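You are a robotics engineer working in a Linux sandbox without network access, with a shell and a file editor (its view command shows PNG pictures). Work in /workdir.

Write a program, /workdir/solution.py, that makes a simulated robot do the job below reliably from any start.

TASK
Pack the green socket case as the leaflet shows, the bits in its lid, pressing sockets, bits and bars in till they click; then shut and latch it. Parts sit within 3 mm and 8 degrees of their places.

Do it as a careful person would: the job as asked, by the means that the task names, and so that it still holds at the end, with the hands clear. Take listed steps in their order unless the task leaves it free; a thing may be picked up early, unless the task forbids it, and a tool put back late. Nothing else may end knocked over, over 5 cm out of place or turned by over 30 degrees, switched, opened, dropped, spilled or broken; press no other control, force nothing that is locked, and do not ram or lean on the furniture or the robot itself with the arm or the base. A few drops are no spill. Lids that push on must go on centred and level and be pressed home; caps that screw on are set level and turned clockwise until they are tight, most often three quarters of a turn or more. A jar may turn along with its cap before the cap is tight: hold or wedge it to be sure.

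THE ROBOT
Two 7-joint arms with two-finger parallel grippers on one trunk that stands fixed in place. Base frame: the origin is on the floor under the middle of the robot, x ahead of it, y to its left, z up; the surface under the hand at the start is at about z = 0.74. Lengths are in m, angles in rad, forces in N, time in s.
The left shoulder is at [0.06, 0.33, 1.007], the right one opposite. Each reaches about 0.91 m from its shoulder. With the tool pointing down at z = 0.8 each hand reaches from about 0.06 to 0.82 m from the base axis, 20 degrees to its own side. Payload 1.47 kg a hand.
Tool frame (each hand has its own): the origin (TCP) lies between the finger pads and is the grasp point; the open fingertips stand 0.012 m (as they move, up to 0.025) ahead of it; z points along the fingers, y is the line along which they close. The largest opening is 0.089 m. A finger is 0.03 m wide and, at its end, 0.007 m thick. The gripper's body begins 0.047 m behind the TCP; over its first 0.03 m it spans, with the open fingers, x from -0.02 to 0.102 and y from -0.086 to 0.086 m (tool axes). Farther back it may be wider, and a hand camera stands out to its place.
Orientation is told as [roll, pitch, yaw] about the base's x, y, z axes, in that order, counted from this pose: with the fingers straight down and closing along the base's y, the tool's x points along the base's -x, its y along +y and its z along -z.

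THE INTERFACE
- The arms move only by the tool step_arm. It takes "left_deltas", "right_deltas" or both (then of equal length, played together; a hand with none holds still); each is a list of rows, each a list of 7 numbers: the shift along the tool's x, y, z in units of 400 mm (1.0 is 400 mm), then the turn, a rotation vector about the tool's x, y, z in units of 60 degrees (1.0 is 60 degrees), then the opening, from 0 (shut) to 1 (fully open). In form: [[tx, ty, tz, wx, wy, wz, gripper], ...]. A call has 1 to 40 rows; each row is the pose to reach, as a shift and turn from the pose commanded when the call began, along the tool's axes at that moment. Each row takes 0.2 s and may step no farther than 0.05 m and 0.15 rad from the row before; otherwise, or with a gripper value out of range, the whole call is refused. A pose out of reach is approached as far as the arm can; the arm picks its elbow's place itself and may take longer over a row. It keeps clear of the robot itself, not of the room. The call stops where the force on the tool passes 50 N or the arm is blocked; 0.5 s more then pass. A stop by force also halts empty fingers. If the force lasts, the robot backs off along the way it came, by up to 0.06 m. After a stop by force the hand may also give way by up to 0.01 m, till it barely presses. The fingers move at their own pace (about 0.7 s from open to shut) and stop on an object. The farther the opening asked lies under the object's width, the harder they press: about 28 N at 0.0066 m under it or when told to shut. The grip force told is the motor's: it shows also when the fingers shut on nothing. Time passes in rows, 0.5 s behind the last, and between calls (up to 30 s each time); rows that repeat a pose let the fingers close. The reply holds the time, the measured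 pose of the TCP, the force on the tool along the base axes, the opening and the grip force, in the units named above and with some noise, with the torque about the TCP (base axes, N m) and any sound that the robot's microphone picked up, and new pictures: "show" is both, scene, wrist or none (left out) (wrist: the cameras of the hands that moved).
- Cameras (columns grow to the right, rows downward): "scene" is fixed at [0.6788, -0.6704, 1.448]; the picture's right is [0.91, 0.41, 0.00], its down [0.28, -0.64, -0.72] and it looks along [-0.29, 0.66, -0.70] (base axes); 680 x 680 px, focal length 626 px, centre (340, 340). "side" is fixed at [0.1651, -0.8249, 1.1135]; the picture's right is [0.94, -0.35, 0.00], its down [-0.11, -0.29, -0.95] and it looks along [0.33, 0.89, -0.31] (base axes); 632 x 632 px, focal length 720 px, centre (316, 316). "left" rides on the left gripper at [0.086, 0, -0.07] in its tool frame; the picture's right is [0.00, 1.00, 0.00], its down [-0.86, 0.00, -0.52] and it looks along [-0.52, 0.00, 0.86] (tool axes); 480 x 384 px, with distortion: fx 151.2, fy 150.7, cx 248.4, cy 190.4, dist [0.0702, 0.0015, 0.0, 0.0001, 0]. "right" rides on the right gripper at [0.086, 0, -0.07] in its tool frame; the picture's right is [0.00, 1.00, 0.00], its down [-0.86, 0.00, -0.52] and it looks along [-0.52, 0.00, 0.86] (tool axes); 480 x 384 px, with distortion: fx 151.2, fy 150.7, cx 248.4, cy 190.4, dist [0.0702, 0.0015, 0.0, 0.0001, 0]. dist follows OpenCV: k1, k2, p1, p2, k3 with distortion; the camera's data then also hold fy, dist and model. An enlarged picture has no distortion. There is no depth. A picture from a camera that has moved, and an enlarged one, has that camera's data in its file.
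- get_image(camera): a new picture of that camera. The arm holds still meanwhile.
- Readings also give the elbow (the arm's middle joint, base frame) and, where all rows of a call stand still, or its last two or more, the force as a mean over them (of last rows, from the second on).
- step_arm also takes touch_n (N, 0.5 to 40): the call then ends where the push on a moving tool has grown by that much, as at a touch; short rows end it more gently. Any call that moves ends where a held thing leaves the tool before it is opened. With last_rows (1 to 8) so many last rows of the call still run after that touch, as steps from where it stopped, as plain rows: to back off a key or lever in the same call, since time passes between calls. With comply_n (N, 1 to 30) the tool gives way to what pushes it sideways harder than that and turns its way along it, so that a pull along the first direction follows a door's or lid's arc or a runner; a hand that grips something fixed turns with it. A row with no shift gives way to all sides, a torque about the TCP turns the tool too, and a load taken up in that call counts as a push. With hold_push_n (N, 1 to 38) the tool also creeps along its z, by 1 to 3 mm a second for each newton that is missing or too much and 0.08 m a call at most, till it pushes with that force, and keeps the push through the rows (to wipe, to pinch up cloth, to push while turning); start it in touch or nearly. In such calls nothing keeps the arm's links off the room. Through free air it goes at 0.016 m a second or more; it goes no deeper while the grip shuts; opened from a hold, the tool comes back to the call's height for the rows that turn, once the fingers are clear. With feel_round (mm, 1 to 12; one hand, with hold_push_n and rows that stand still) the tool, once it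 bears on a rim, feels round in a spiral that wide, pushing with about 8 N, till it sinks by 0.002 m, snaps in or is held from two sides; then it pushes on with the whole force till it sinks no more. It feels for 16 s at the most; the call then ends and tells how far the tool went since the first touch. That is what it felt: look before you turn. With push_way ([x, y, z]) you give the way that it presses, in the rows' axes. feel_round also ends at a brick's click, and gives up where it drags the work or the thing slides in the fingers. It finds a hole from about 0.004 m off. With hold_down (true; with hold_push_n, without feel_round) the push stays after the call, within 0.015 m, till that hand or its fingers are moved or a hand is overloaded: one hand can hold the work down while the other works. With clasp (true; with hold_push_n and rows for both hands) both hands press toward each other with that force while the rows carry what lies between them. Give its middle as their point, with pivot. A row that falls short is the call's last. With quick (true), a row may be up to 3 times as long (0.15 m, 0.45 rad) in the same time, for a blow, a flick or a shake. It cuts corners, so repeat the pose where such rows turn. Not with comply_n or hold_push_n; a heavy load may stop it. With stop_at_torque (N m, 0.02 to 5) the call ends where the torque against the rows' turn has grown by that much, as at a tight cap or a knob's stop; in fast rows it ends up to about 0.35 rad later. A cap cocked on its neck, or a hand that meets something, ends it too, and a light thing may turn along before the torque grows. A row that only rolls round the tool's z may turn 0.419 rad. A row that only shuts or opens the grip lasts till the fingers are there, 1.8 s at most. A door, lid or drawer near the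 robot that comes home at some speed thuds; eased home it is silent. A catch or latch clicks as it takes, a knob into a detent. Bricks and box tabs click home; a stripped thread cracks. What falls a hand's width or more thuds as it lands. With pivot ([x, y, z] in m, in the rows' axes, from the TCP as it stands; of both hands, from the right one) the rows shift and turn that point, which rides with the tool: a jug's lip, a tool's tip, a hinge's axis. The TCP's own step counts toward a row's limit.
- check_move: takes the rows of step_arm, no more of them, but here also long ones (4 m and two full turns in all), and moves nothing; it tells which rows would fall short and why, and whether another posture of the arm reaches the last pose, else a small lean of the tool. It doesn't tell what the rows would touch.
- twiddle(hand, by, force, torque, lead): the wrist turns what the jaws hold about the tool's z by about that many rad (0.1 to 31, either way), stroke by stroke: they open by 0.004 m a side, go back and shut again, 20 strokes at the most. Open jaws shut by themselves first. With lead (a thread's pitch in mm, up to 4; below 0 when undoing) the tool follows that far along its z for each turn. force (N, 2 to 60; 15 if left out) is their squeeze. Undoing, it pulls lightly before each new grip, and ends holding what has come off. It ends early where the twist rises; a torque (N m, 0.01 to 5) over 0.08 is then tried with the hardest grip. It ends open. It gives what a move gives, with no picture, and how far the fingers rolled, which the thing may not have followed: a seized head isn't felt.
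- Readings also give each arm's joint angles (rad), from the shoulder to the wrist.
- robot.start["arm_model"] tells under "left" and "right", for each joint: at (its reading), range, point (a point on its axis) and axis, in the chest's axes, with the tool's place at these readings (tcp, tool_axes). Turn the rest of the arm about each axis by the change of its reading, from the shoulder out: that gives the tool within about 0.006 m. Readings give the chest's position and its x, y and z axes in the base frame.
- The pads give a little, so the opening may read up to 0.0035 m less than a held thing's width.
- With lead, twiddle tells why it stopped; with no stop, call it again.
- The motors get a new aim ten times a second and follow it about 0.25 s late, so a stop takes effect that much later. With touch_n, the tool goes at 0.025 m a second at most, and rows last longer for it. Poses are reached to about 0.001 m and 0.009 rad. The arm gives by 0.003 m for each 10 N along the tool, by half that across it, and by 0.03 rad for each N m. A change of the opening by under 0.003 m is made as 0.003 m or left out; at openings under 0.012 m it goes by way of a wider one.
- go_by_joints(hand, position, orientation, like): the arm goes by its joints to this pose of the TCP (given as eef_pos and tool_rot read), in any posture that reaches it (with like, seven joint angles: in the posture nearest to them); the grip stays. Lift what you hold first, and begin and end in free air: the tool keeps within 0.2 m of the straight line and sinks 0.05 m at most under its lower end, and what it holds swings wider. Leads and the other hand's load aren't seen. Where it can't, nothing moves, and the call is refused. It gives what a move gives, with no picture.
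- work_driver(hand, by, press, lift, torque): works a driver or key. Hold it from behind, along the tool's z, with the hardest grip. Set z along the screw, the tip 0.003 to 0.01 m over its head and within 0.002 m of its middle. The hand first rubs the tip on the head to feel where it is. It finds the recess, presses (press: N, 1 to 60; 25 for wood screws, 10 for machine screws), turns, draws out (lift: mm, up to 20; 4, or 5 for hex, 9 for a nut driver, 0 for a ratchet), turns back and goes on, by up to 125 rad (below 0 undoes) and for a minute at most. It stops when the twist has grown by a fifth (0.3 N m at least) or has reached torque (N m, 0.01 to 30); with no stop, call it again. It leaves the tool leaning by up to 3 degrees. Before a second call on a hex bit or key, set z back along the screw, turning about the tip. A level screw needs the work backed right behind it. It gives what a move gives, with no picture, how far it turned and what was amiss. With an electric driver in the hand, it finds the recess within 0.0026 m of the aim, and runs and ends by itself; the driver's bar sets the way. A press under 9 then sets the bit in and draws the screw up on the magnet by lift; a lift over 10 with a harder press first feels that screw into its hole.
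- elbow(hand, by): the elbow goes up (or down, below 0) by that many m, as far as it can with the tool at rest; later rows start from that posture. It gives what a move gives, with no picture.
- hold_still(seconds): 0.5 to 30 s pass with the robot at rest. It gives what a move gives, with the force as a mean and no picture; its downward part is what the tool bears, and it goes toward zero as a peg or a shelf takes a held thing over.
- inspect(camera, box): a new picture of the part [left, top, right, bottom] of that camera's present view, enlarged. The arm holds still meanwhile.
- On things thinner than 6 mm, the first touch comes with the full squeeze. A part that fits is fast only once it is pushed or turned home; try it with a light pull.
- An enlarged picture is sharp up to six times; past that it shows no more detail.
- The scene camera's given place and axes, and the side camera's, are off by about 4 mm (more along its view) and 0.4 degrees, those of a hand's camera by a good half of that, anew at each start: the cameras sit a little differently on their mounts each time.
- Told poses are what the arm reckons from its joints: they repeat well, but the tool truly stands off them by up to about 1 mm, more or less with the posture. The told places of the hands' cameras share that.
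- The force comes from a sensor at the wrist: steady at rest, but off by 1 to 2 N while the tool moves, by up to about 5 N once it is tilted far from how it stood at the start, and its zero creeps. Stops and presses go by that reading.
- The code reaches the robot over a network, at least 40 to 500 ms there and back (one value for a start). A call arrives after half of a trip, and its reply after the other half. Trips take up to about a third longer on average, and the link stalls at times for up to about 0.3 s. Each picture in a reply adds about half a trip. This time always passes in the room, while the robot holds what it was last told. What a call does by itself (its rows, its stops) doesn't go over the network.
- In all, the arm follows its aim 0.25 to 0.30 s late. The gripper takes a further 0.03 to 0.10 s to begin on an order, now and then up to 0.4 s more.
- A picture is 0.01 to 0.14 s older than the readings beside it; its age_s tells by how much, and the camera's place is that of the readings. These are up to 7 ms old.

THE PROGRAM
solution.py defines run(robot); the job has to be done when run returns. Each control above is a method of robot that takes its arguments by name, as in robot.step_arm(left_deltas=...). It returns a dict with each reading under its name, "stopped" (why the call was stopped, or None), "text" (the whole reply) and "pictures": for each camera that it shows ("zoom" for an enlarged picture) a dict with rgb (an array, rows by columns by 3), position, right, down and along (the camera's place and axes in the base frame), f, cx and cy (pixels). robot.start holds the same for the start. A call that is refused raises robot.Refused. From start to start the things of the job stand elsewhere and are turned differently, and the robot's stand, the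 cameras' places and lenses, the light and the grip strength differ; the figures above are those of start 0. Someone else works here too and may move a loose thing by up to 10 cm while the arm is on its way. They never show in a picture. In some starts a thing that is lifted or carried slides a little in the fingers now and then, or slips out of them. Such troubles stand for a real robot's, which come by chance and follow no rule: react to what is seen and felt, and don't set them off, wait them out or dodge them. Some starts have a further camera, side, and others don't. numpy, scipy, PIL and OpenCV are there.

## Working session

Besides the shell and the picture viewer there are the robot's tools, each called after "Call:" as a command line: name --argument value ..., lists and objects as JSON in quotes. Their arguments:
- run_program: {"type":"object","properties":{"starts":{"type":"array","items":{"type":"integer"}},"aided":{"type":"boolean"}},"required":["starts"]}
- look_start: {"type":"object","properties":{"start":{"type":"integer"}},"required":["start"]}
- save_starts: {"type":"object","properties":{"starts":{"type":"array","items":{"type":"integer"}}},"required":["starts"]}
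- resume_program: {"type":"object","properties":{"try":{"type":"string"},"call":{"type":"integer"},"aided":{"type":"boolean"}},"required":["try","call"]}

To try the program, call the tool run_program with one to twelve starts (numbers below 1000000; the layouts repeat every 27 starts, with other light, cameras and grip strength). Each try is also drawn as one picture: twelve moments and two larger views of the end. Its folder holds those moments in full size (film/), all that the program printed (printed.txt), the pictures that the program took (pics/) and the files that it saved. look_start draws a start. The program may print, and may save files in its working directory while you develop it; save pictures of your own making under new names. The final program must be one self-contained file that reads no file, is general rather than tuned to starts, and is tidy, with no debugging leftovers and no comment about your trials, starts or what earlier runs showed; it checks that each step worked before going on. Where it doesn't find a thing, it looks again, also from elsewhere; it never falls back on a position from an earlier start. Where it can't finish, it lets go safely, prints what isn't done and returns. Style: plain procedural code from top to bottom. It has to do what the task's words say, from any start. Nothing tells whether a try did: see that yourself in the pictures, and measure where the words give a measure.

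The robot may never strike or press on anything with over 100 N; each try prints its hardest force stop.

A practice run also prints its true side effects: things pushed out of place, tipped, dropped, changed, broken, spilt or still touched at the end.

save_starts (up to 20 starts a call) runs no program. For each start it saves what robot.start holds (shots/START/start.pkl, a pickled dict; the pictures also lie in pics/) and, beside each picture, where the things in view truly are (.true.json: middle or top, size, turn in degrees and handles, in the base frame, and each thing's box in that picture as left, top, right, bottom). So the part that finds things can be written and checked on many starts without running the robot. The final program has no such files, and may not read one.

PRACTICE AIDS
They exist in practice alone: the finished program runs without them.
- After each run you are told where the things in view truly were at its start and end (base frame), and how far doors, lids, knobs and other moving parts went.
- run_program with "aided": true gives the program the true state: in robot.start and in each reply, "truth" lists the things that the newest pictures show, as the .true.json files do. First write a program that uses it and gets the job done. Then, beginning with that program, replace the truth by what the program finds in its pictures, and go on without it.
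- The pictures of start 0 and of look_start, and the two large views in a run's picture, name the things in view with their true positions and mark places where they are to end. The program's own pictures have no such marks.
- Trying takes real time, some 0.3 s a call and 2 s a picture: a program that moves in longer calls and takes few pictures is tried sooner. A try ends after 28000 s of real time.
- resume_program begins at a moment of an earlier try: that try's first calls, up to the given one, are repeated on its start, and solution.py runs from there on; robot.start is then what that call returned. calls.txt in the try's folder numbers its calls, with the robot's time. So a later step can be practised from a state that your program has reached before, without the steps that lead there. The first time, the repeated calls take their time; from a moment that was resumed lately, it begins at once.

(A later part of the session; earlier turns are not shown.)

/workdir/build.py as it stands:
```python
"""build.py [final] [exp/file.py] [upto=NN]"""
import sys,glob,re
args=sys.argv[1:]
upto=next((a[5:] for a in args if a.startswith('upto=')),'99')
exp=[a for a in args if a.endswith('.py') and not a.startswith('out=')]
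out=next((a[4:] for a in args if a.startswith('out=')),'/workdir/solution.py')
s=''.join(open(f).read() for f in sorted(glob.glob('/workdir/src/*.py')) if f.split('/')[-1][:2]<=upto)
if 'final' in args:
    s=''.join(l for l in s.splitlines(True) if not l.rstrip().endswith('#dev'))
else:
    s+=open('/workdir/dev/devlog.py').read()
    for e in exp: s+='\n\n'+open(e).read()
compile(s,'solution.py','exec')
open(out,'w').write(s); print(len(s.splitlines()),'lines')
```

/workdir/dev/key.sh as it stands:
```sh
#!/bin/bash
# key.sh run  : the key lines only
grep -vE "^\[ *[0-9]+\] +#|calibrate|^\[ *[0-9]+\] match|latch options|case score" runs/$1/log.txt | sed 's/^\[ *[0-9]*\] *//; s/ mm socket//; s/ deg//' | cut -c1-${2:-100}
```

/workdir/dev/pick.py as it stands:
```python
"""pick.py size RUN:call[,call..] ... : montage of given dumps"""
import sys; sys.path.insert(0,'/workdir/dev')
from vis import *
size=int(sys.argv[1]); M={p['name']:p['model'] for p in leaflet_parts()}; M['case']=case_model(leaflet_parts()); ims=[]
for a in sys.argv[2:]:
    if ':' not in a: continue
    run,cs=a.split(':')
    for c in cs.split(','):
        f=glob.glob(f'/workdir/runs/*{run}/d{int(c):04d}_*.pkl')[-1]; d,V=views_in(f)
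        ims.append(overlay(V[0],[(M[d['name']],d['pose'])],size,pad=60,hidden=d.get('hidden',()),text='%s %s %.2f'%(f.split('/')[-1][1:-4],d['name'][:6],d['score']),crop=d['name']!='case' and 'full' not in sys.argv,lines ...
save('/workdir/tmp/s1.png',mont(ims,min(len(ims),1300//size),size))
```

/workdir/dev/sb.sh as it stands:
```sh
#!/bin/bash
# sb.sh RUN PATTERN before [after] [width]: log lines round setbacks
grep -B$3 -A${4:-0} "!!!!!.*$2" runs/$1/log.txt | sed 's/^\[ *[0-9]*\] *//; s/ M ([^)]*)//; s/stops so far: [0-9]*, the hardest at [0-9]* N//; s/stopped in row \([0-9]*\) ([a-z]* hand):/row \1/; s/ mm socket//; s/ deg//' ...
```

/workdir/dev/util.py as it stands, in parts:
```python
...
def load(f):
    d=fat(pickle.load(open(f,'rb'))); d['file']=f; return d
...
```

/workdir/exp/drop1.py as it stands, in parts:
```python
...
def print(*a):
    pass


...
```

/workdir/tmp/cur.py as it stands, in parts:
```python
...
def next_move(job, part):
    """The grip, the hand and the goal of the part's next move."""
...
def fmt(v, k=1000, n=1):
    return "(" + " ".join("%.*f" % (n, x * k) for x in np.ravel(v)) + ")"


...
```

```bash
cd /workdir && python3 build.py out=tmp/cur.py && cat dev/tr.py | head -20 && cat > dev/plans.py <<'EOF'
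import sys,glob,pickle,re; sys.path.insert(0,'/workdir/tmp')
from cur import *
seen={}
for d in sorted(glob.glob('/workdir/runs/0[23]*'),reverse=True):
    s=int(d.split('start')[1])%27; ks=sorted(glob.glob(d+'/k*.pkl'))
    if s in seen or len(ks)<3: continue
    j=pickle.load(open(ks[1],'rb'))
    if 'room' in j and 'case' in j: seen[s]=j
for s in sorted(seen)[int(sys.argv[1])::2]:
    job=seen[s]; out=[]
    for p in job['parts']:
        p['failed grips']=[]
        if p['pose'] is not None and (p['kind']!='socket' or p['pose'][0,3]<0.42):
            t=time.time()
            try: w=next_move(job,p); c=w['cost']
            except Setback: c=99
            if c>(6 if p['kind']=='socket' else 3): out.append('%s %s %.1f %.0fs'%(p['name'][:6],fmt(p['pose'][:2,3],n=0),c,time.time()-t))
        p['seated']=True; p['pose']=job['case']@p['seat']
    print(s,'; '.join(out),flush=True)
EOF
cd tmp; export OMP_NUM_THREADS=1 OPENBLAS_NUM_THREADS=1; (timeout 540 python3 ../dev/plans.py 0 > p0.txt 2>&1 &) ; timeout 540 python3 ../dev/plans.py 1 > p1.txt 2>&1; sleep 10; cat p0.txt p1.txt | sort -n
```

```text
2399 lines
import sys; sys.path.insert(0,'/workdir/dev')
from vis import *
WORD={v:k for k,v in NUM.items()}
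def tname(T,part,i):
    key=WORD[i]+' ' if part['kind']=='socket' else part['colour'] if part['kind']=='bit' else part['name']
    return next((n for n in T if (n.startswith(key) or (part['kind']=='ratchet' and 'ratchet' in n)) and (part['kind']!='bit' or 'bit' in n) and 'case' not in n),None)
def job_before(f):
    run=os.path.dirname(f); n=int(os.path.basename(f)[1:5])
    return state([k for k in sorted(glob.glob(run+'/k*.pkl')) if int(os.path.basename(k)[1:5])<=n][-1])
def job_after(f):
    run=os.path.dirname(f); n=int(os.path.basename(f)[1:5])
    K=[k for k in sorted(glob.glob(run+'/k*.pkl')) if int(os.path.basename(k)[1:5])>=n]
    return state(K[0]) if K else None
0 11 mm  (393 301) 6.4 2s; long b (681 309) 3.5 1s; red bi (437 -341) 3.3 1s
1 white  (668 -141) 3.7 0s
2 
3 ratche (680 -176) 4.8 0s; green  (535 -287) 3.1 1s
4 red bi (458 -293) 3.5 1s; orange (619 -166) 4.6 1s
5 short  (621 -61) 5.8 1s; ratche (584 -296) 4.8 0s
6 ratche (687 -486) 4.9 0s
7 long b (685 -94) 99.0 1s; short  (552 -391) 4.4 1s
8 
9 long b (751 45) 99.0 1s; orange (456 -288) 3.5 1s
10 red bi (377 -336) 3.4 1s; orange (673 -117) 3.4 1s; yellow (579 -195) 3.2 1s; green  (570 -286) 3.1 1s
11 
12 10 mm  (392 320) 8.2 3s; 12 mm  (367 227) 6.9 3s; 13 mm  (317 263) 6.1 1s; white  (359 -383) 3.0 1s
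13 red bi (745 -151) 4.6 1s
14 red bi (548 -347) 4.1 2s
15 14 mm  (367 292) 6.2 1s; short  (517 -178) 4.2 1s; red bi (514 -266) 3.4 1s
16 
17 11 mm  (335 -33) 7.8 2s; 14 mm  (403 147) 6.5 3s; 17 mm  (347 325) 6.5 2s; long b (690 41) 11.6 4s
19 13 mm  (324 269) 6.8 2s
21 15 mm  (386 447) 6.7 3s
23 
25 17 mm  (401 351) 6.7 3s; orange (356 -342) 3.6 1s
```

```bash
cd /workdir && sleep 20; tail -5 tmp/p0.txt; python3 build.py final out=tmp/fin.py && timeout 60 python3 dev/check.py /workdir/tmp/fin.py all; python3 build.py && timeout 60 python3 dev/check.py
```

```text
8 
10 red bi (377 -336) 3.4 1s; orange (673 -117) 3.4 1s; yellow (579 -195) 3.2 1s; green  (570 -286) 3.1 1s
12 10 mm  (392 320) 8.2 3s; 12 mm  (367 227) 6.9 3s; 13 mm  (317 263) 6.1 1s; white  (359 -383) 3.0 1s
14 red bi (548 -347) 4.1 2s
16 
2293 lines
long []
checked
2399 lines
checked
```

Call:
run_program --starts '[275,276,277,282,283,285,287,288,291,294]'

```text
start 275: the program ran to its end; ended at 1734 s after 1159 calls; force stops 1, the hardest at 50 N; side effects: none; picture: runs/034_start275/film.png
truly, at the start (base frame, m): green socket case middle [0.381, -0.005, 0.753], turned -92.0 degrees; large ratchet middle [0.585, -0.296, 0.753], turned -87.0 degrees; ten millimetre socket middle [0.262, -0.005, 0.748], turned 80.0 degrees; eleven millimetre socket middle [0.502, 0.331, 0.749], turned -160.0 degrees; twelve millimetre socket middle [0.607, 0.27, 0.749], turned -58.0 degrees; thirteen millimetre socket middle [0.501, 0.275, 0.75], turned -65.0 degrees; fourteen millimetre socket middle [0.704, 0.138, 0.75], turned -88.0 degrees; fifteen millimetre socket middle [0.658, 0.068, 0.751], turned 98.0 degrees; seventeen millimetre socket middle [0.383, 0.319, 0.752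], turned 118.0 degrees; nineteen millimetre socket middle [0.437, 0.31, 0.755], turned 10.0 degrees; red bit socket middle [0.314, -0.251, 0.749], turned -111.0 degrees; orange bit socket middle [0.459, -0.178, 0.749], turned -118.0 degrees; yellow bit socket middle [0.38, -0.185, 0.749], turned 101.0 degrees; green bit socket middle [0.443, -0.339, 0.749], turned -83.0 degrees; blue bit socket middle [0.375, -0.434, 0.749], turned -54.0 degrees; purple bit socket middle [0.342, -0.312, 0.749], turned 61.0 degrees
truly, at the end (base frame, m): green socket case middle [0.38, -0.004, 0.753], turned -92.0 degrees; large ratchet middle [0.335, -0.008, 0.759], turned -92.0 degrees; ten millimetre socket middle [0.432, 0.105, 0.76], turned -100.0 degrees; eleven millimetre socket middle [0.431, 0.074, 0.76], turned 46.0 degrees; twelve millimetre socket middle [0.43, 0.044, 0.76], turned 111.0 degrees; thirteen millimetre socket middle [0.429, 0.013, 0.76], turned 112.0 degrees; fourteen millimetre socket middle [0.428, -0.018, 0.76], turned 88.0 degrees; fifteen millimetre socket middle [0.427, -0.049, 0.76], turned -105.0 degrees; seventeen millimetre socket middle [0.426, -0.08, 0.76], turned -92.0 degrees; nineteen millimetre socket middle [0.425, -0.112, 0.76], turned 4.0 degrees; red bit socket middle [0.385, 0.101, 0.777], turned 88.0 degrees; orange bit socket middle [0.384, 0.066, 0.777], turned 88.0 degrees; yellow bit socket middle [0.382, 0.031, 0.777], turned 87.0 degrees; green bit socket middle [0.381, -0.004, 0.777], turned 87.0 degrees; blue bit socket middle [0.38, -0.039, 0.777], turned -93.0 degrees; purple bit socket middle [0.379, -0.074, 0.777], turned 88.0 degrees
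Setback with the 12 mm socket: it has slipped out of the fingers
Setback with the 12 mm socket: it has slipped out of the fingers
Setback with the 15 mm socket: it has slipped out of the fingers
Setback with the blue bit: it has slipped out of the fingers
Setback with the blue bit: it has slipped out of the fingers
The case is packed, shut and latched.

start 276: the program ran to its end; ended at 1354 s after 1038 calls; force stops 1, the hardest at 50 N; side effects: none; picture: runs/034_start276/film.png
truly, at the start (base frame, m): green socket case middle [0.525, -0.096, 0.753], turned -97.0 degrees; large ratchet middle [0.685, -0.485, 0.753], turned -87.0 degrees; ten millimetre socket middle [0.397, -0.112, 0.748], turned -103.0 degrees; eleven millimetre socket middle [0.386, -0.168, 0.749], turned 175.0 degrees; twelve millimetre socket middle [0.497, 0.188, 0.749], turned 93.0 degrees; thirteen millimetre socket middle [0.392, 0.088, 0.75], turned -143.0 degrees; fourteen millimetre socket middle [0.706, 0.088, 0.75], turned -173.0 degrees; fifteen millimetre socket middle [0.467, 0.119, 0.751], turned -87.0 degrees; seventeen millimetre socket middle [0.621, 0.166, 0.752], turned 177.0 degrees; nineteen millimetre socket middle [0.626, 0.116, 0.755], turned -103.0 degrees; red bit socket middle [0.391, -0.027, 0.749], turned -175.0 degrees; orange bit socket middle [0.568, -0.402, 0.749], turned 169.0 degrees; yellow bit socket middle [0.511, -0.287, 0.749], turned 59.0 degrees; green bit socket middle [0.474, -0.429, 0.749], turned 121.0 degrees; blue bit socket middle [0.374, -0.222, 0.749], turned 147.0 degrees; purple bit socket middle [0.652, -0.305, 0.749], turned 30.0 degrees
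truly, at the end (base frame, m): green socket case middle [0.525, -0.097, 0.753], turned -97.0 degrees; large ratchet middle [0.479, -0.098, 0.759], turned -97.0 degrees; ten millimetre socket middle [0.586, 0.007, 0.76], turned 71.0 degrees; eleven millimetre socket middle [0.583, -0.024, 0.76], turned 35.0 degrees; twelve millimetre socket middle [0.579, -0.054, 0.76], turned -94.0 degrees; thirteen millimetre socket middle [0.575, -0.084, 0.76], turned 59.0 degrees; fourteen millimetre socket middle [0.572, -0.115, 0.76], turned -1.0 degrees; fifteen millimetre socket middle [0.568, -0.146, 0.76], turned 86.0 degrees; seventeen millimetre socket middle [0.564, -0.177, 0.76], turned 20.0 degrees; nineteen millimetre socket middle [0.56, -0.209, 0.76], turned -109.0 degrees; red bit socket middle [0.539, 0.007, 0.777], turned 83.0 degrees; orange bit socket middle [0.535, -0.028, 0.777], turned 83.0 degrees; yellow bit socket middle [0.531, -0.062, 0.777], turned 85.0 degrees; green bit socket middle [0.526, -0.097, 0.777], turned 83.0 degrees; blue bit socket middle [0.522, -0.132, 0.777], turned 83.0 degrees; purple bit socket middle [0.518, -0.167, 0.777], turned 84.0 degrees
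Setback with the 11 mm socket: it has slipped out of the fingers
Setback with the 12 mm socket: it has slipped out of the fingers
Setback with the short bar: the fingers did not close on the short bar
The case is packed, shut and latched.

start 277: the program ran to its end; ended at 1622 s after 1040 calls; force stops 0; side effects: none; picture: runs/034_start277/film.png
truly, at the start (base frame, m): green socket case middle [0.438, -0.1, 0.753], turned -90.0 degrees; large ratchet middle [0.625, -0.346, 0.753], turned -94.0 degrees; ten millimetre socket middle [0.483, 0.137, 0.748], turned 152.0 degrees; eleven millimetre socket middle [0.529, 0.1, 0.749], turned 91.0 degrees; twelve millimetre socket middle [0.407, 0.138, 0.749], turned 81.0 degrees; thirteen millimetre socket middle [0.522, 0.205, 0.75], turned -56.0 degrees; fourteen millimetre socket middle [0.584, 0.086, 0.75], turned -5.0 degrees; fifteen millimetre socket middle [0.454, 0.231, 0.751], turned 151.0 degrees; seventeen millimetre socket middle [0.715, -0.01, 0.752], turned 114.0 degrees; nineteen millimetre socket middle [0.717, 0.248, 0.755], turned -177.0 degrees; red bit socket middle [0.501, -0.351, 0.749], turned -177.0 degrees; orange bit socket middle [0.504, -0.298, 0.749], turned 95.0 degrees; yellow bit socket middle [0.374, -0.468, 0.749], turned 63.0 degrees; green bit socket middle [0.4, -0.303, 0.749], turned 10.0 degrees; blue bit socket middle [0.391, -0.391, 0.749], turned -144.0 degrees; purple bit socket middle [0.327, -0.356, 0.749], turned 93.0 degrees
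truly, at the end (base frame, m): green socket case middle [0.41, -0.1, 0.753], turned -91.0 degrees; large ratchet middle [0.365, -0.105, 0.759], turned -91.0 degrees; ten millimetre socket middle [0.46, 0.009, 0.76], turned -29.0 degrees; eleven millimetre socket middle [0.46, -0.021, 0.76], turned -90.0 degrees; twelve millimetre socket middle [0.459, -0.051, 0.76], turned -101.0 degrees; thirteen millimetre socket middle [0.459, -0.082, 0.76], turned 118.0 degrees; fourteen millimetre socket middle [0.458, -0.113, 0.76], turned 145.0 degrees; fifteen millimetre socket middle [0.458, -0.144, 0.76], turned 26.0 degrees; seventeen millimetre socket middle [0.458, -0.176, 0.76], turned -98.0 degrees; nineteen millimetre socket middle [0.457, -0.207, 0.76], turned -178.0 degrees; red bit socket middle [0.413, 0.005, 0.777], turned 88.0 degrees; orange bit socket middle [0.413, -0.03, 0.777], turned 88.0 degrees; yellow bit socket middle [0.412, -0.065, 0.777], turned 89.0 degrees; green bit socket middle [0.412, -0.1, 0.777], turned 89.0 degrees; blue bit socket middle [0.411, -0.135, 0.777], turned 88.0 degrees; purple bit socket middle [0.411, -0.17, 0.777], turned 89.0 degrees
Setback with the 15 mm socket: the fingers did not close on the 15 mm socket
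The case is packed, shut and latched.

start 282: the program ran to its end; ended at 1778 s after 1174 calls; force stops 1, the hardest at 50 N; side effects: none; picture: runs/034_start282/film.png
truly, at the start (base frame, m): green socket case middle [0.412, 0.048, 0.753], turned -92.0 degrees; large ratchet middle [0.556, -0.199, 0.753], turned -83.0 degrees; ten millimetre socket middle [0.34, 0.383, 0.748], turned -174.0 degrees; eleven millimetre socket middle [0.591, 0.304, 0.749], turned -132.0 degrees; twelve millimetre socket middle [0.367, 0.227, 0.749], turned 161.0 degrees; thirteen millimetre socket middle [0.316, 0.263, 0.75], turned -20.0 degrees; fourteen millimetre socket middle [0.596, 0.244, 0.75], turned 30.0 degrees; fifteen millimetre socket middle [0.654, 0.212, 0.751], turned -48.0 degrees; seventeen millimetre socket middle [0.493, 0.223, 0.752], turned 38.0 degrees; nineteen millimetre socket middle [0.43, 0.229, 0.755], turned 7.0 degrees; red bit socket middle [0.458, -0.151, 0.749], turned -102.0 degrees; orange bit socket middle [0.388, -0.126, 0.749], turned 80.0 degrees; yellow bit socket middle [0.292, 0.06, 0.749], turned 19.0 degrees; green bit socket middle [0.322, -0.178, 0.749], turned -157.0 degrees; blue bit socket middle [0.381, -0.302, 0.749], turned 49.0 degrees; purple bit socket middle [0.514, -0.358, 0.749], turned -58.0 degrees
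truly, at the end (base frame, m): green socket case middle [0.41, 0.049, 0.753], turned -91.0 degrees; large ratchet middle [0.365, 0.044, 0.759], turned -91.0 degrees; ten millimetre socket middle [0.46, 0.158, 0.76], turned 69.0 degrees; eleven millimetre socket middle [0.46, 0.127, 0.76], turned 47.0 degrees; twelve millimetre socket middle [0.459, 0.097, 0.76], turned 87.0 degrees; thirteen millimetre socket middle [0.459, 0.066, 0.76], turned 85.0 degrees; fourteen millimetre socket middle [0.458, 0.035, 0.76], turned -90.0 degrees; fifteen millimetre socket middle [0.457, 0.004, 0.76], turned -141.0 degrees; seventeen millimetre socket middle [0.457, -0.027, 0.76], turned -175.0 degrees; nineteen millimetre socket middle [0.456, -0.059, 0.76], turned 6.0 degrees; red bit socket middle [0.413, 0.154, 0.777], turned 90.0 degrees; orange bit socket middle [0.413, 0.119, 0.777], turned 89.0 degrees; yellow bit socket middle [0.412, 0.084, 0.777], turned 87.0 degrees; green bit socket middle [0.411, 0.049, 0.777], turned 88.0 degrees; blue bit socket middle [0.411, 0.014, 0.777], turned 88.0 degrees; purple bit socket middle [0.41, -0.021, 0.777], turned 89.0 degrees
Setback with the 12 mm socket: the fingers did not close on the 12 mm socket
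Setback with the 13 mm socket: the right hand was stopped: the arm fell short
Setback with the yellow bit: it has slipped out of the fingers
The case is packed, shut and latched.

start 283: the program ran to its end; ended at 1423 s after 1073 calls; force stops 1, the hardest at 50 N; side effects: none; picture: runs/034_start283/film.png
truly, at the start (base frame, m): green socket case middle [0.464, -0.053, 0.753], turned -101.0 degrees; large ratchet middle [0.621, -0.325, 0.753], turned -97.0 degrees; ten millimetre socket middle [0.724, 0.172, 0.748], turned 142.0 degrees; eleven millimetre socket middle [0.589, 0.234, 0.749], turned 120.0 degrees; twelve millimetre socket middle [0.639, 0.206, 0.749], turned 158.0 degrees; thirteen millimetre socket middle [0.589, 0.285, 0.75], turned 80.0 degrees; fourteen millimetre socket middle [0.327, -0.123, 0.75], turned 36.0 degrees; fifteen millimetre socket middle [0.533, 0.144, 0.751], turned -79.0 degrees; seventeen millimetre socket middle [0.335, 0.043, 0.752], turned -80.0 degrees; nineteen millimetre socket middle [0.521, 0.275, 0.755], turned 21.0 degrees; red bit socket middle [0.746, -0.15, 0.749], turned 134.0 degrees; orange bit socket middle [0.386, -0.47, 0.749], turned 79.0 degrees; yellow bit socket middle [0.543, -0.427, 0.749], turned -58.0 degrees; green bit socket middle [0.44, -0.312, 0.749], turned 174.0 degrees; blue bit socket middle [0.38, -0.373, 0.749], turned -41.0 degrees; purple bit socket middle [0.505, -0.336, 0.749], turned 84.0 degrees
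truly, at the end (base frame, m): green socket case middle [0.462, -0.052, 0.753], turned -100.0 degrees; large ratchet middle [0.416, -0.05, 0.759], turned -100.0 degrees; ten millimetre socket middle [0.529, 0.047, 0.76], turned -94.0 degrees; eleven millimetre socket middle [0.524, 0.017, 0.76], turned -81.0 degrees; twelve millimetre socket middle [0.518, -0.013, 0.76], turned -14.0 degrees; thirteen millimetre socket middle [0.513, -0.043, 0.76], turned -96.0 degrees; fourteen millimetre socket middle [0.507, -0.073, 0.76], turned -56.0 degrees; fifteen millimetre socket middle [0.502, -0.104, 0.76], turned 106.0 degrees; seventeen millimetre socket middle [0.496, -0.135, 0.76], turned 73.0 degrees; nineteen millimetre socket middle [0.491, -0.166, 0.76], turned 25.0 degrees; red bit socket middle [0.482, 0.051, 0.777], turned 80.0 degrees; orange bit socket middle [0.476, 0.016, 0.777], turned 80.0 degrees; yellow bit socket middle [0.47, -0.018, 0.777], turned 78.0 degrees; green bit socket middle [0.463, -0.053, 0.777], turned 78.0 degrees; blue bit socket middle [0.457, -0.087, 0.777], turned 79.0 degrees; purple bit socket middle [0.451, -0.122, 0.777], turned 80.0 degrees
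Setback with the 14 mm socket: the fingers did not close on the 14 mm socket
The case is packed, shut and latched.

start 285: the program ran to its end; ended at 1513 s after 1135 calls; force stops 1, the hardest at 50 N; side effects: none; picture: runs/034_start285/film.png
truly, at the start (base frame, m): green socket case middle [0.465, 0.115, 0.753], turned -96.0 degrees; large ratchet middle [0.602, -0.165, 0.753], turned -95.0 degrees; ten millimetre socket middle [0.565, 0.291, 0.748], turned 87.0 degrees; eleven millimetre socket middle [0.503, 0.327, 0.749], turned -21.0 degrees; twelve millimetre socket middle [0.491, 0.383, 0.749], turned 43.0 degrees; thirteen millimetre socket middle [0.44, 0.481, 0.75], turned 144.0 degrees; fourteen millimetre socket middle [0.366, 0.292, 0.75], turned -24.0 degrees; fifteen millimetre socket middle [0.721, 0.315, 0.751], turned -132.0 degrees; seventeen millimetre socket middle [0.437, 0.375, 0.752], turned 173.0 degrees; nineteen millimetre socket middle [0.347, 0.449, 0.755], turned 92.0 degrees; red bit socket middle [0.514, -0.266, 0.749], turned -27.0 degrees; orange bit socket middle [0.363, -0.082, 0.749], turned 79.0 degrees; yellow bit socket middle [0.337, 0.015, 0.749], turned -8.0 degrees; green bit socket middle [0.44, -0.234, 0.749], turned -60.0 degrees; blue bit socket middle [0.418, -0.129, 0.749], turned 104.0 degrees; purple bit socket middle [0.352, -0.207, 0.749], turned -159.0 degrees
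truly, at the end (base frame, m): green socket case middle [0.462, 0.115, 0.753], turned -96.0 degrees; large ratchet middle [0.416, 0.114, 0.759], turned -96.0 degrees; ten millimetre socket middle [0.521, 0.22, 0.76], turned -96.0 degrees; eleven millimetre socket middle [0.518, 0.19, 0.76], turned -62.0 degrees; twelve millimetre socket middle [0.515, 0.159, 0.761], turned -119.0 degrees; thirteen millimetre socket middle [0.512, 0.129, 0.76], turned -73.0 degrees; fourteen millimetre socket middle [0.508, 0.098, 0.76], turned 89.0 degrees; fifteen millimetre socket middle [0.505, 0.067, 0.76], turned 40.0 degrees; seventeen millimetre socket middle [0.502, 0.035, 0.76], turned 47.0 degrees; nineteen millimetre socket middle [0.499, 0.004, 0.76], turned 87.0 degrees; red bit socket middle [0.474, 0.22, 0.777], turned 84.0 degrees; orange bit socket middle [0.47, 0.185, 0.777], turned 83.0 degrees; yellow bit socket middle [0.467, 0.15, 0.777], turned 86.0 degrees; green bit socket middle [0.463, 0.115, 0.777], turned 85.0 degrees; blue bit socket middle [0.459, 0.08, 0.777], turned 84.0 degrees; purple bit socket middle [0.456, 0.046, 0.777], turned 84.0 degrees
Setback with the 11 mm socket: the fingers did not close on the 11 mm socket
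Setback with the 15 mm socket: it has slipped out of the fingers
Setback with the yellow bit: it has slipped out of the fingers
Setback with the green bit: it has slipped out of the fingers
Setback with the white bit: the white bit does not go into its seat
The case is packed, shut and latched.

start 287: the program ran to its end; ended at 1375 s after 926 calls; force stops 1, the hardest at 50 N; side effects: none; picture: runs/034_start287/film.png
truly, at the start (base frame, m): green socket case middle [0.437, -0.045, 0.753], turned -89.0 degrees; large ratchet middle [0.606, -0.339, 0.753], turned -84.0 degrees; ten millimetre socket middle [0.517, 0.196, 0.748], turned 97.0 degrees; eleven millimetre socket middle [0.332, -0.033, 0.749], turned 88.0 degrees; twelve millimetre socket middle [0.308, 0.007, 0.749], turned 53.0 degrees; thirteen millimetre socket middle [0.375, 0.211, 0.75], turned 20.0 degrees; fourteen millimetre socket middle [0.404, 0.148, 0.75], turned -54.0 degrees; fifteen millimetre socket middle [0.354, 0.161, 0.751], turned 6.0 degrees; seventeen millimetre socket middle [0.349, 0.327, 0.752], turned -156.0 degrees; nineteen millimetre socket middle [0.535, 0.315, 0.755], turned 132.0 degrees; red bit socket middle [0.462, -0.445, 0.749], turned 145.0 degrees; orange bit socket middle [0.523, -0.235, 0.749], turned -150.0 degrees; yellow bit socket middle [0.357, -0.227, 0.749], turned 90.0 degrees; green bit socket middle [0.478, -0.35, 0.749], turned -161.0 degrees; blue bit socket middle [0.372, -0.442, 0.749], turned -43.0 degrees; purple bit socket middle [0.431, -0.285, 0.749], turned 18.0 degrees
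truly, at the end (base frame, m): green socket case middle [0.426, -0.044, 0.753], turned -89.0 degrees; large ratchet middle [0.381, -0.051, 0.759], turned -89.0 degrees; ten millimetre socket middle [0.472, 0.066, 0.76], turned -81.0 degrees; eleven millimetre socket middle [0.473, 0.036, 0.76], turned -93.0 degrees; twelve millimetre socket middle [0.473, 0.006, 0.76], turned -152.0 degrees; thirteen millimetre socket middle [0.474, -0.025, 0.76], turned 171.0 degrees; fourteen millimetre socket middle [0.474, -0.056, 0.76], turned 157.0 degrees; fifteen millimetre socket middle [0.475, -0.087, 0.76], turned -174.0 degrees; seventeen millimetre socket middle [0.475, -0.119, 0.76], turned 53.0 degrees; nineteen millimetre socket middle [0.476, -0.151, 0.76], turned 134.0 degrees; red bit socket middle [0.425, 0.061, 0.777], turned 91.0 degrees; orange bit socket middle [0.426, 0.026, 0.777], turned 90.0 degrees; yellow bit socket middle [0.426, -0.009, 0.777], turned 90.0 degrees; green bit socket middle [0.427, -0.044, 0.777], turned 91.0 degrees; blue bit socket middle [0.428, -0.079, 0.777], turned 90.0 degrees; purple bit socket middle [0.428, -0.114, 0.777], turned 91.0 degrees
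The case is packed, shut and latched.

start 288: the program ran to its end; ended at 4005 s after 2712 calls; force stops 0; side effects: none; picture: runs/034_start288/film.png
truly, at the start (base frame, m): green socket case middle [0.516, -0.043, 0.753], turned -87.0 degrees; large ratchet middle [0.628, -0.317, 0.753], turned -92.0 degrees; ten millimetre socket middle [0.617, 0.264, 0.748], turned -116.0 degrees; eleven millimetre socket middle [0.343, 0.275, 0.749], turned -54.0 degrees; twelve millimetre socket middle [0.439, 0.339, 0.749], turned -94.0 degrees; thirteen millimetre socket middle [0.468, 0.25, 0.75], turned -50.0 degrees; fourteen millimetre socket middle [0.465, 0.151, 0.75], turned 111.0 degrees; fifteen millimetre socket middle [0.376, 0.357, 0.751], turned -48.0 degrees; seventeen millimetre socket middle [0.418, 0.17, 0.752], turned -6.0 degrees; nineteen millimetre socket middle [0.39, 0.054, 0.755], turned 120.0 degrees; red bit socket middle [0.506, -0.464, 0.749], turned 110.0 degrees; orange bit socket middle [0.395, -0.436, 0.749], turned 25.0 degrees; yellow bit socket middle [0.318, -0.332, 0.749], turned -1.0 degrees; green bit socket middle [0.369, -0.245, 0.749], turned -172.0 degrees; blue bit socket middle [0.424, -0.232, 0.749], turned -54.0 degrees; purple bit socket middle [0.372, -0.351, 0.749], turned -1.0 degrees
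truly, at the end (base frame, m): green socket case middle [0.497, -0.044, 0.753], turned -87.0 degrees; large ratchet middle [0.452, -0.052, 0.759], turned -87.0 degrees; ten millimetre socket middle [0.54, 0.069, 0.761], turned 68.0 degrees; eleven millimetre socket middle [0.541, 0.038, 0.76], turned 161.0 degrees; twelve millimetre socket middle [0.543, 0.008, 0.76], turned 91.0 degrees; thirteen millimetre socket middle [0.544, -0.023, 0.76], turned 160.0 degrees; fourteen millimetre socket middle [0.546, -0.054, 0.76], turned -96.0 degrees; fifteen millimetre socket middle [0.547, -0.085, 0.76], turned 76.0 degrees; seventeen millimetre socket middle [0.549, -0.116, 0.76], turned 176.0 degrees; nineteen millimetre socket middle [0.55, -0.148, 0.76], turned 122.0 degrees; red bit socket middle [0.649, 0.069, 0.757], turned 94.0 degrees; orange bit socket middle [0.651, 0.034, 0.757], turned 94.0 degrees; yellow bit socket middle [0.482, -0.168, 0.754], turned 86.0 degrees; green bit socket middle [0.654, -0.036, 0.757], turned 93.0 degrees; blue bit socket middle [0.656, -0.071, 0.757], turned 93.0 degrees; purple bit socket middle [0.657, -0.106, 0.757], turned 93.0 degrees
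Setback with the 13 mm socket: the fingers did not close on the 13 mm socket
Setback with the 13 mm socket: it has slipped out of the fingers
Setback with the 13 mm socket: the 13 mm socket is not where it was
Setback with the yellow bit: it has slipped out of the fingers
Setback with the yellow bit: the fingers met something over the yellow bit
Setback with the yellow bit: the fingers met something over the yellow bit
Setback with the yellow bit: the fingers met something over the yellow bit
Setback with the yellow bit: the fingers met something over the yellow bit
Setback with the yellow bit: the fingers met something over the yellow bit
Setback with the yellow bit: the fingers met something over the yellow bit
Setback with the yellow bit: the fingers met something over the yellow bit
Setback with the yellow bit: the fingers met something over the yellow bit
Setback with the yellow bit: the fingers met something over the yellow bit
Setback with the yellow bit: the fingers met something over the yellow bit
Setback with the yellow bit: the fingers met something over the yellow bit
Setback with the yellow bit: the fingers met something over the yellow bit
Setback with the yellow bit: the fingers met something over the yellow bit
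Setback with the yellow bit: the fingers met something over the yellow bit
Setback with the yellow bit: the fingers met something over the yellow bit
Setback with the yellow bit: the fingers met something over the yellow bit
Setback with the yellow bit: the fingers met something over the yellow bit
Setback with the yellow bit: the fingers met something over the yellow bit
Setback with the yellow bit: the fingers met something over the yellow bit
Setback with the yellow bit: the fingers met something over the yellow bit
Not done: the case is still open, and these are not packed: yellow bit

start 291: the program ran to its end; ended at 1164 s after 926 calls; force stops 1, the hardest at 50 N; side effects: none; picture: runs/034_start291/film.png
truly, at the start (base frame, m): green socket case middle [0.412, 0.062, 0.753], turned -82.0 degrees; large ratchet middle [0.611, -0.255, 0.753], turned 77.0 degrees; ten millimetre socket middle [0.519, 0.276, 0.748], turned -76.0 degrees; eleven millimetre socket middle [0.666, 0.167, 0.749], turned 100.0 degrees; twelve millimetre socket middle [0.722, 0.101, 0.749], turned 90.0 degrees; thirteen millimetre socket middle [0.517, 0.332, 0.75], turned -132.0 degrees; fourteen millimetre socket middle [0.461, 0.336, 0.75], turned 167.0 degrees; fifteen millimetre socket middle [0.387, 0.446, 0.751], turned -170.0 degrees; seventeen millimetre socket middle [0.653, 0.291, 0.752], turned 164.0 degrees; nineteen millimetre socket middle [0.76, 0.154, 0.755], turned 57.0 degrees; red bit socket middle [0.469, -0.132, 0.749], turned 159.0 degrees; orange bit socket middle [0.381, -0.321, 0.749], turned -56.0 degrees; yellow bit socket middle [0.375, -0.143, 0.749], turned -139.0 degrees; green bit socket middle [0.512, -0.347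, 0.749], turned 77.0 degrees; blue bit socket middle [0.44, -0.219, 0.749], turned -126.0 degrees; purple bit socket middle [0.533, -0.144, 0.749], turned 38.0 degrees
truly, at the end (base frame, m): green socket case middle [0.411, 0.062, 0.753], turned -83.0 degrees; large ratchet middle [0.366, 0.05, 0.759], turned -83.0 degrees; ten millimetre socket middle [0.445, 0.178, 0.76], turned 98.0 degrees; eleven millimetre socket middle [0.449, 0.148, 0.76], turned -87.0 degrees; twelve millimetre socket middle [0.453, 0.117, 0.76], turned -98.0 degrees; thirteen millimetre socket middle [0.457, 0.087, 0.76], turned 40.0 degrees; fourteen millimetre socket middle [0.461, 0.056, 0.76], turned -82.0 degrees; fifteen millimetre socket middle [0.465, 0.025, 0.76], turned 62.0 degrees; seventeen millimetre socket middle [0.469, -0.006, 0.76], turned -22.0 degrees; nineteen millimetre socket middle [0.473, -0.038, 0.76], turned 53.0 degrees; red bit socket middle [0.399, 0.167, 0.777], turned 97.0 degrees; orange bit socket middle [0.404, 0.132, 0.777], turned 98.0 degrees; yellow bit socket middle [0.408, 0.097, 0.777], turned 97.0 degrees; green bit socket middle [0.413, 0.062, 0.777], turned 97.0 degrees; blue bit socket middle [0.417, 0.028, 0.777], turned 95.0 degrees; purple bit socket middle [0.422, -0.007, 0.777], turned 97.0 degrees
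Setback with the 19 mm socket: the 19 mm socket is not where it was
The case is packed, shut and latched.

start 294: the program ran to its end; ended at 1527 s after 1063 calls; force stops 4, the hardest at 50 N; side effects: none; picture: runs/034_start294/film.png
truly, at the start (base frame, m): green socket case middle [0.389, -0.114, 0.753], turned -93.0 degrees; large ratchet middle [0.556, -0.386, 0.753], turned -88.0 degrees; ten millimetre socket middle [0.323, 0.131, 0.748], turned -30.0 degrees; eleven millimetre socket middle [0.549, 0.126, 0.749], turned -25.0 degrees; twelve millimetre socket middle [0.67, 0.01, 0.749], turned -108.0 degrees; thirteen millimetre socket middle [0.54, 0.048, 0.75], turned 18.0 degrees; fourteen millimetre socket middle [0.602, 0.095, 0.75], turned 13.0 degrees; fifteen millimetre socket middle [0.297, 0.209, 0.751], turned -61.0 degrees; seventeen millimetre socket middle [0.381, 0.202, 0.752], turned 57.0 degrees; nineteen millimetre socket middle [0.685, 0.068, 0.755], turned 139.0 degrees; red bit socket middle [0.375, -0.372, 0.749], turned 105.0 degrees; orange bit socket middle [0.423, -0.45, 0.749], turned -121.0 degrees; yellow bit socket middle [0.326, -0.32, 0.749], turned 73.0 degrees; green bit socket middle [0.374, -0.545, 0.749], turned -108.0 degrees; blue bit socket middle [0.498, -0.526, 0.749], turned 158.0 degrees; purple bit socket middle [0.335, -0.482, 0.749], turned 169.0 degrees
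truly, at the end (base frame, m): green socket case middle [0.388, -0.113, 0.753], turned -93.0 degrees; large ratchet middle [0.342, -0.116, 0.759], turned -93.0 degrees; ten millimetre socket middle [0.441, -0.005, 0.76], turned 150.0 degrees; eleven millimetre socket middle [0.439, -0.035, 0.76], turned 155.0 degrees; twelve millimetre socket middle [0.438, -0.066, 0.76], turned 68.0 degrees; thirteen millimetre socket middle [0.437, -0.096, 0.76], turned -137.0 degrees; fourteen millimetre socket middle [0.435, -0.127, 0.76], turned -73.0 degrees; fifteen millimetre socket middle [0.434, -0.159, 0.76], turned 114.0 degrees; seventeen millimetre socket middle [0.433, -0.19, 0.76], turned -126.0 degrees; nineteen millimetre socket middle [0.431, -0.222, 0.76], turned 136.0 degrees; red bit socket middle [0.394, -0.008, 0.777], turned 87.0 degrees; orange bit socket middle [0.392, -0.043, 0.777], turned 90.0 degrees; yellow bit socket middle [0.391, -0.078, 0.777], turned 89.0 degrees; green bit socket middle [0.389, -0.113, 0.777], turned 87.0 degrees; blue bit socket middle [0.387, -0.148, 0.777], turned 88.0 degrees; purple bit socket middle [0.386, -0.183, 0.777], turned 87.0 degrees
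Setback with the 11 mm socket: it has slipped out of the fingers
Setback with the 14 mm socket: it has slipped out of the fingers
Setback with the orange bit: it has slipped out of the fingers
The case is packed, shut and latched.
```

```bash
cd /workdir; cp -r src src_034; grep "seated blue" runs/034_start275/log.txt; dev/key.sh 034_start288 130 | awk '/move yellow bit/{p=1} p' | grep -v "^case\|^survey\|fingers met" | head -42; dev/sb.sh 034_start288 "fingers met" 1 0 125 | grep "^#" | cut -c1-125
```

```text
[2419] seated blue bit (-0.4 0.1 0.3) 1.4 deg 0.65
--- move yellow bit right (0 0) cost 0.4 seat
sight yellow bit (-1.2 2.3 0.0) 1.4 0.75
!!!!! it has slipped out of the fingers
search yellow bit (15 -112 20) (44 -79 51) 0.00
search yellow bit (-48 -112 20) (-23 -122 15) 0.72
sight yellow bit (-0.2 -0.1 -0.6) 2.7 0.70 close
--- move yellow bit right (-2 -0) cost 9.1 (536.0 -256.0 748.6)
sight yellow bit (0.8 -0.4 0.6) 0.4 0.74 close
search yellow bit (-48 -112 20) (-22 -121 14) 0.70
sight yellow bit (-0.2 -0.7 0.0) 2.9 0.71 close
--- move yellow bit right (1 0) cost 8.9 (536.0 -256.0 748.6)
sight yellow bit (0.7 1.8 0.5) 0.6 0.72 close
search yellow bit (-48 -112 20) (-23 -121 15) 0.70
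sight yellow bit (0.0 -0.3 -1.5) 1.7 0.71 close
--- move yellow bit left (-1 25) cost 10.7 (536.0 -256.0 748.6)
sight yellow bit (2.2 0.8 1.8) 1.4 0.72 close
search yellow bit (-48 -112 20) (-23 -122 13) 0.69
sight yellow bit (0.1 -0.2 0.1) 0.5 0.68 close
--- move yellow bit right (-0 45) cost 10.1 (536.0 -256.0 748.6)
sight yellow bit (0.4 0.2 0.4) 3.0 0.74 close
search yellow bit (-48 -112 20) (-23 -121 13) 0.72
sight yellow bit (0.3 0.1 1.9) 2.6 0.71 close
--- move yellow bit left (1 -25) cost 9.5 (536.0 -256.0 748.6)
sight yellow bit (2.1 0.5 -0.4) 1.4 0.73 close
search yellow bit (-48 -112 20) (-22 -122 14) 0.70
sight yellow bit (-0.3 0.1 -0.3) 2.7 0.71 close
--- move yellow bit right (-1 -0) cost 10.6 (536.0 -256.0 748.6)
sight yellow bit (0.7 -0.2 -0.2) 0.7 0.72 close
--- move green bit left (0 0) cost 1.7 seat
sight green bit (0.8 1.9 0.0) 1.6 0.74
held green bit (-0.2 -0.1 -0.3) 1.2 0.67
held green bit (-1.0 0.0 -0.2) 1.7 0.59
contact green bit (0.5 -0.0 -1.0)
top at (0.0)
===== green bit clicked True
--- move blue bit right (0 0) cost 1.1 seat
sight blue bit (0.7 3.0 0.0) 1.0 0.71
held blue bit (0.3 0.1 -0.0) 0.8 0.74
held blue bit (-0.1 -0.0 0.1) 0.1 0.77
contact blue bit (0.1 0.3 0.1)
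top at (0.2)
===== blue bit clicked True
#1162 t1860 r n11 (481.9 -177.9 790.2) (-93 -2 -0) err (0.8 -0.1 18.0) F (-0.6 0.5 0.4) w 54.9/55.0 g0 {'touch_n': 5} row 8 T
#1229 t1955 r n11 (481.7 -175.8 789.2) (87 0 -0) err (1.2 0.0 17.1) F (-0.3 0.3 -0.7) w 55.2/55.0 g0 {'touch_n': 5} row 8 TOU
#1298 t2048 l n11 (483.8 -167.8 788.9) (87 0 25) err (1.1 0.1 10.9) F (-0.5 -0.6 0.7) w 55.2/55.0 g0 {'touch_n': 5} row 11 TO
#1367 t2141 r n11 (482.2 -172.8 791.0) (-93 -3 45) err (0.4 0.9 14.8) F (1.2 1.4 -1.1) w 63.2/62.0 g0 {'touch_n': 5} row 8 TO
#1438 t2248 l n11 (482.9 -167.3 788.8) (-93 0 -25) err (0.3 0.8 13.0) F (0.0 -1.4 -1.5) w 54.9/55.0 g0 {'touch_n': 5} row 10 
#1501 t2331 r n11 (481.7 -176.9 790.0) (-92 -2 0) err (0.3 0.7 19.2) F (-1.3 0.3 0.7) w 55.2/55.0 g0 {'touch_n': 5} row 7 TOU
#1741 t2664 r n11 (480.6 -177.4 789.9) (-93 -2 0) err (0.2 0.1 18.7) F (-1.2 0.7 1.0) w 55.2/55.0 g0 {'touch_n': 5} row 7 TOU
#1829 t2788 r n11 (480.7 -175.4 789.5) (87 1 -0) err (0.5 0.2 18.7) F (-0.8 0.4 0.3) w 55.2/55.0 g0 {'touch_n': 5} row 7 TOUC
#1940 t2942 r n11 (482.2 -173.0 791.6) (-94 -5 45) err (0.4 0.9 15.9) F (1.4 2.3 -1.0) w 63.2/62.0 g0 {'touch_n': 5} row 8 TO
#2009 t3040 l n11 (482.8 -168.0 789.0) (88 -0 25) err (0.5 -0.1 11.6) F (-1.1 -0.7 -1.0) w 55.2/55.0 g0 {'touch_n': 5} row 11
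#2078 t3141 l n11 (483.4 -167.6 788.0) (-93 -0 -25) err (1.2 0.4 12.4) F (0.2 -2.4 -0.6) w 61.1/62.0 g0 {'touch_n': 5} row 10
#2141 t3223 r n11 (482.2 -177.4 789.3) (-91 -3 0) err (1.0 0.3 18.6) F (-0.7 1.8 0.8) w 63.2/62.0 g0 {'touch_n': 5} row 7 TOU
#2212 t3318 r n11 (481.3 -173.4 789.9) (-92 -1 45) err (0.4 0.6 14.5) F (1.4 1.7 -0.9) w 63.2/62.0 g0 {'touch_n': 5} row 8 TO
#2277 t3404 r n11 (480.8 -177.4 787.7) (-92 -1 0) err (0.1 0.2 16.8) F (-0.7 2.0 1.7) w 63.2/62.0 g1 {'touch_n': 5} row 8 TOU
#2344 t3491 r n11 (481.1 -175.9 789.5) (88 1 0) err (0.6 -0.1 17.4) F (-0.7 1.9 1.0) w 54.9/55.0 g0 {'touch_n': 5} row 8 TOUC
#2433 t3621 l n11 (483.3 -168.1 788.4) (88 -0 25) err (1.3 -0.2 11.0) F (-0.6 -0.5 -0.6) w 54.9/55.0 g0 {'touch_n': 5} row 11
#2502 t3712 r n11 (481.3 -172.6 789.2) (-92 -1 45) err (0.3 1.1 12.6) F (1.1 2.2 -1.1) w 62.9/62.0 g0 {'touch_n': 5} row 9 TO
#2573 t3817 l n11 (484.1 -167.8 788.2) (-92 -2 -25) err (1.2 -0.0 11.4) F (-0.4 -1.2 -0.7) w 62.9/62.0 g0 {'touch_n': 5} row 
#2636 t3903 r n11 (482.2 -177.6 790.0) (-92 -2 0) err (1.2 0.1 19.6) F (-1.3 1.0 0.6) w 54.9/55.0 g0 {'touch_n': 5} row 7 TOU
#2707 t3998 r n11 (481.0 -173.0 789.9) (-93 -1 45) err (0.3 0.9 16.6) F (0.7 1.6 -0.6) w 62.9/62.0 g0 {'touch_n': 5} row 7 TO
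```

```bash
cd /workdir && n=$(ls runs/034_start288/*sight* | tail -1 | sed -E 's/.*d0*([0-9]+)_.*/\1/'); m=$(ls runs/034_start288/*search* | head -1 | sed -E 's/.*d0*([0-9]+)_.*/\1/'); timeout 100 python3 dev/pick.py 600 034_start288:$m,$n full
```

```text
(no output)
```

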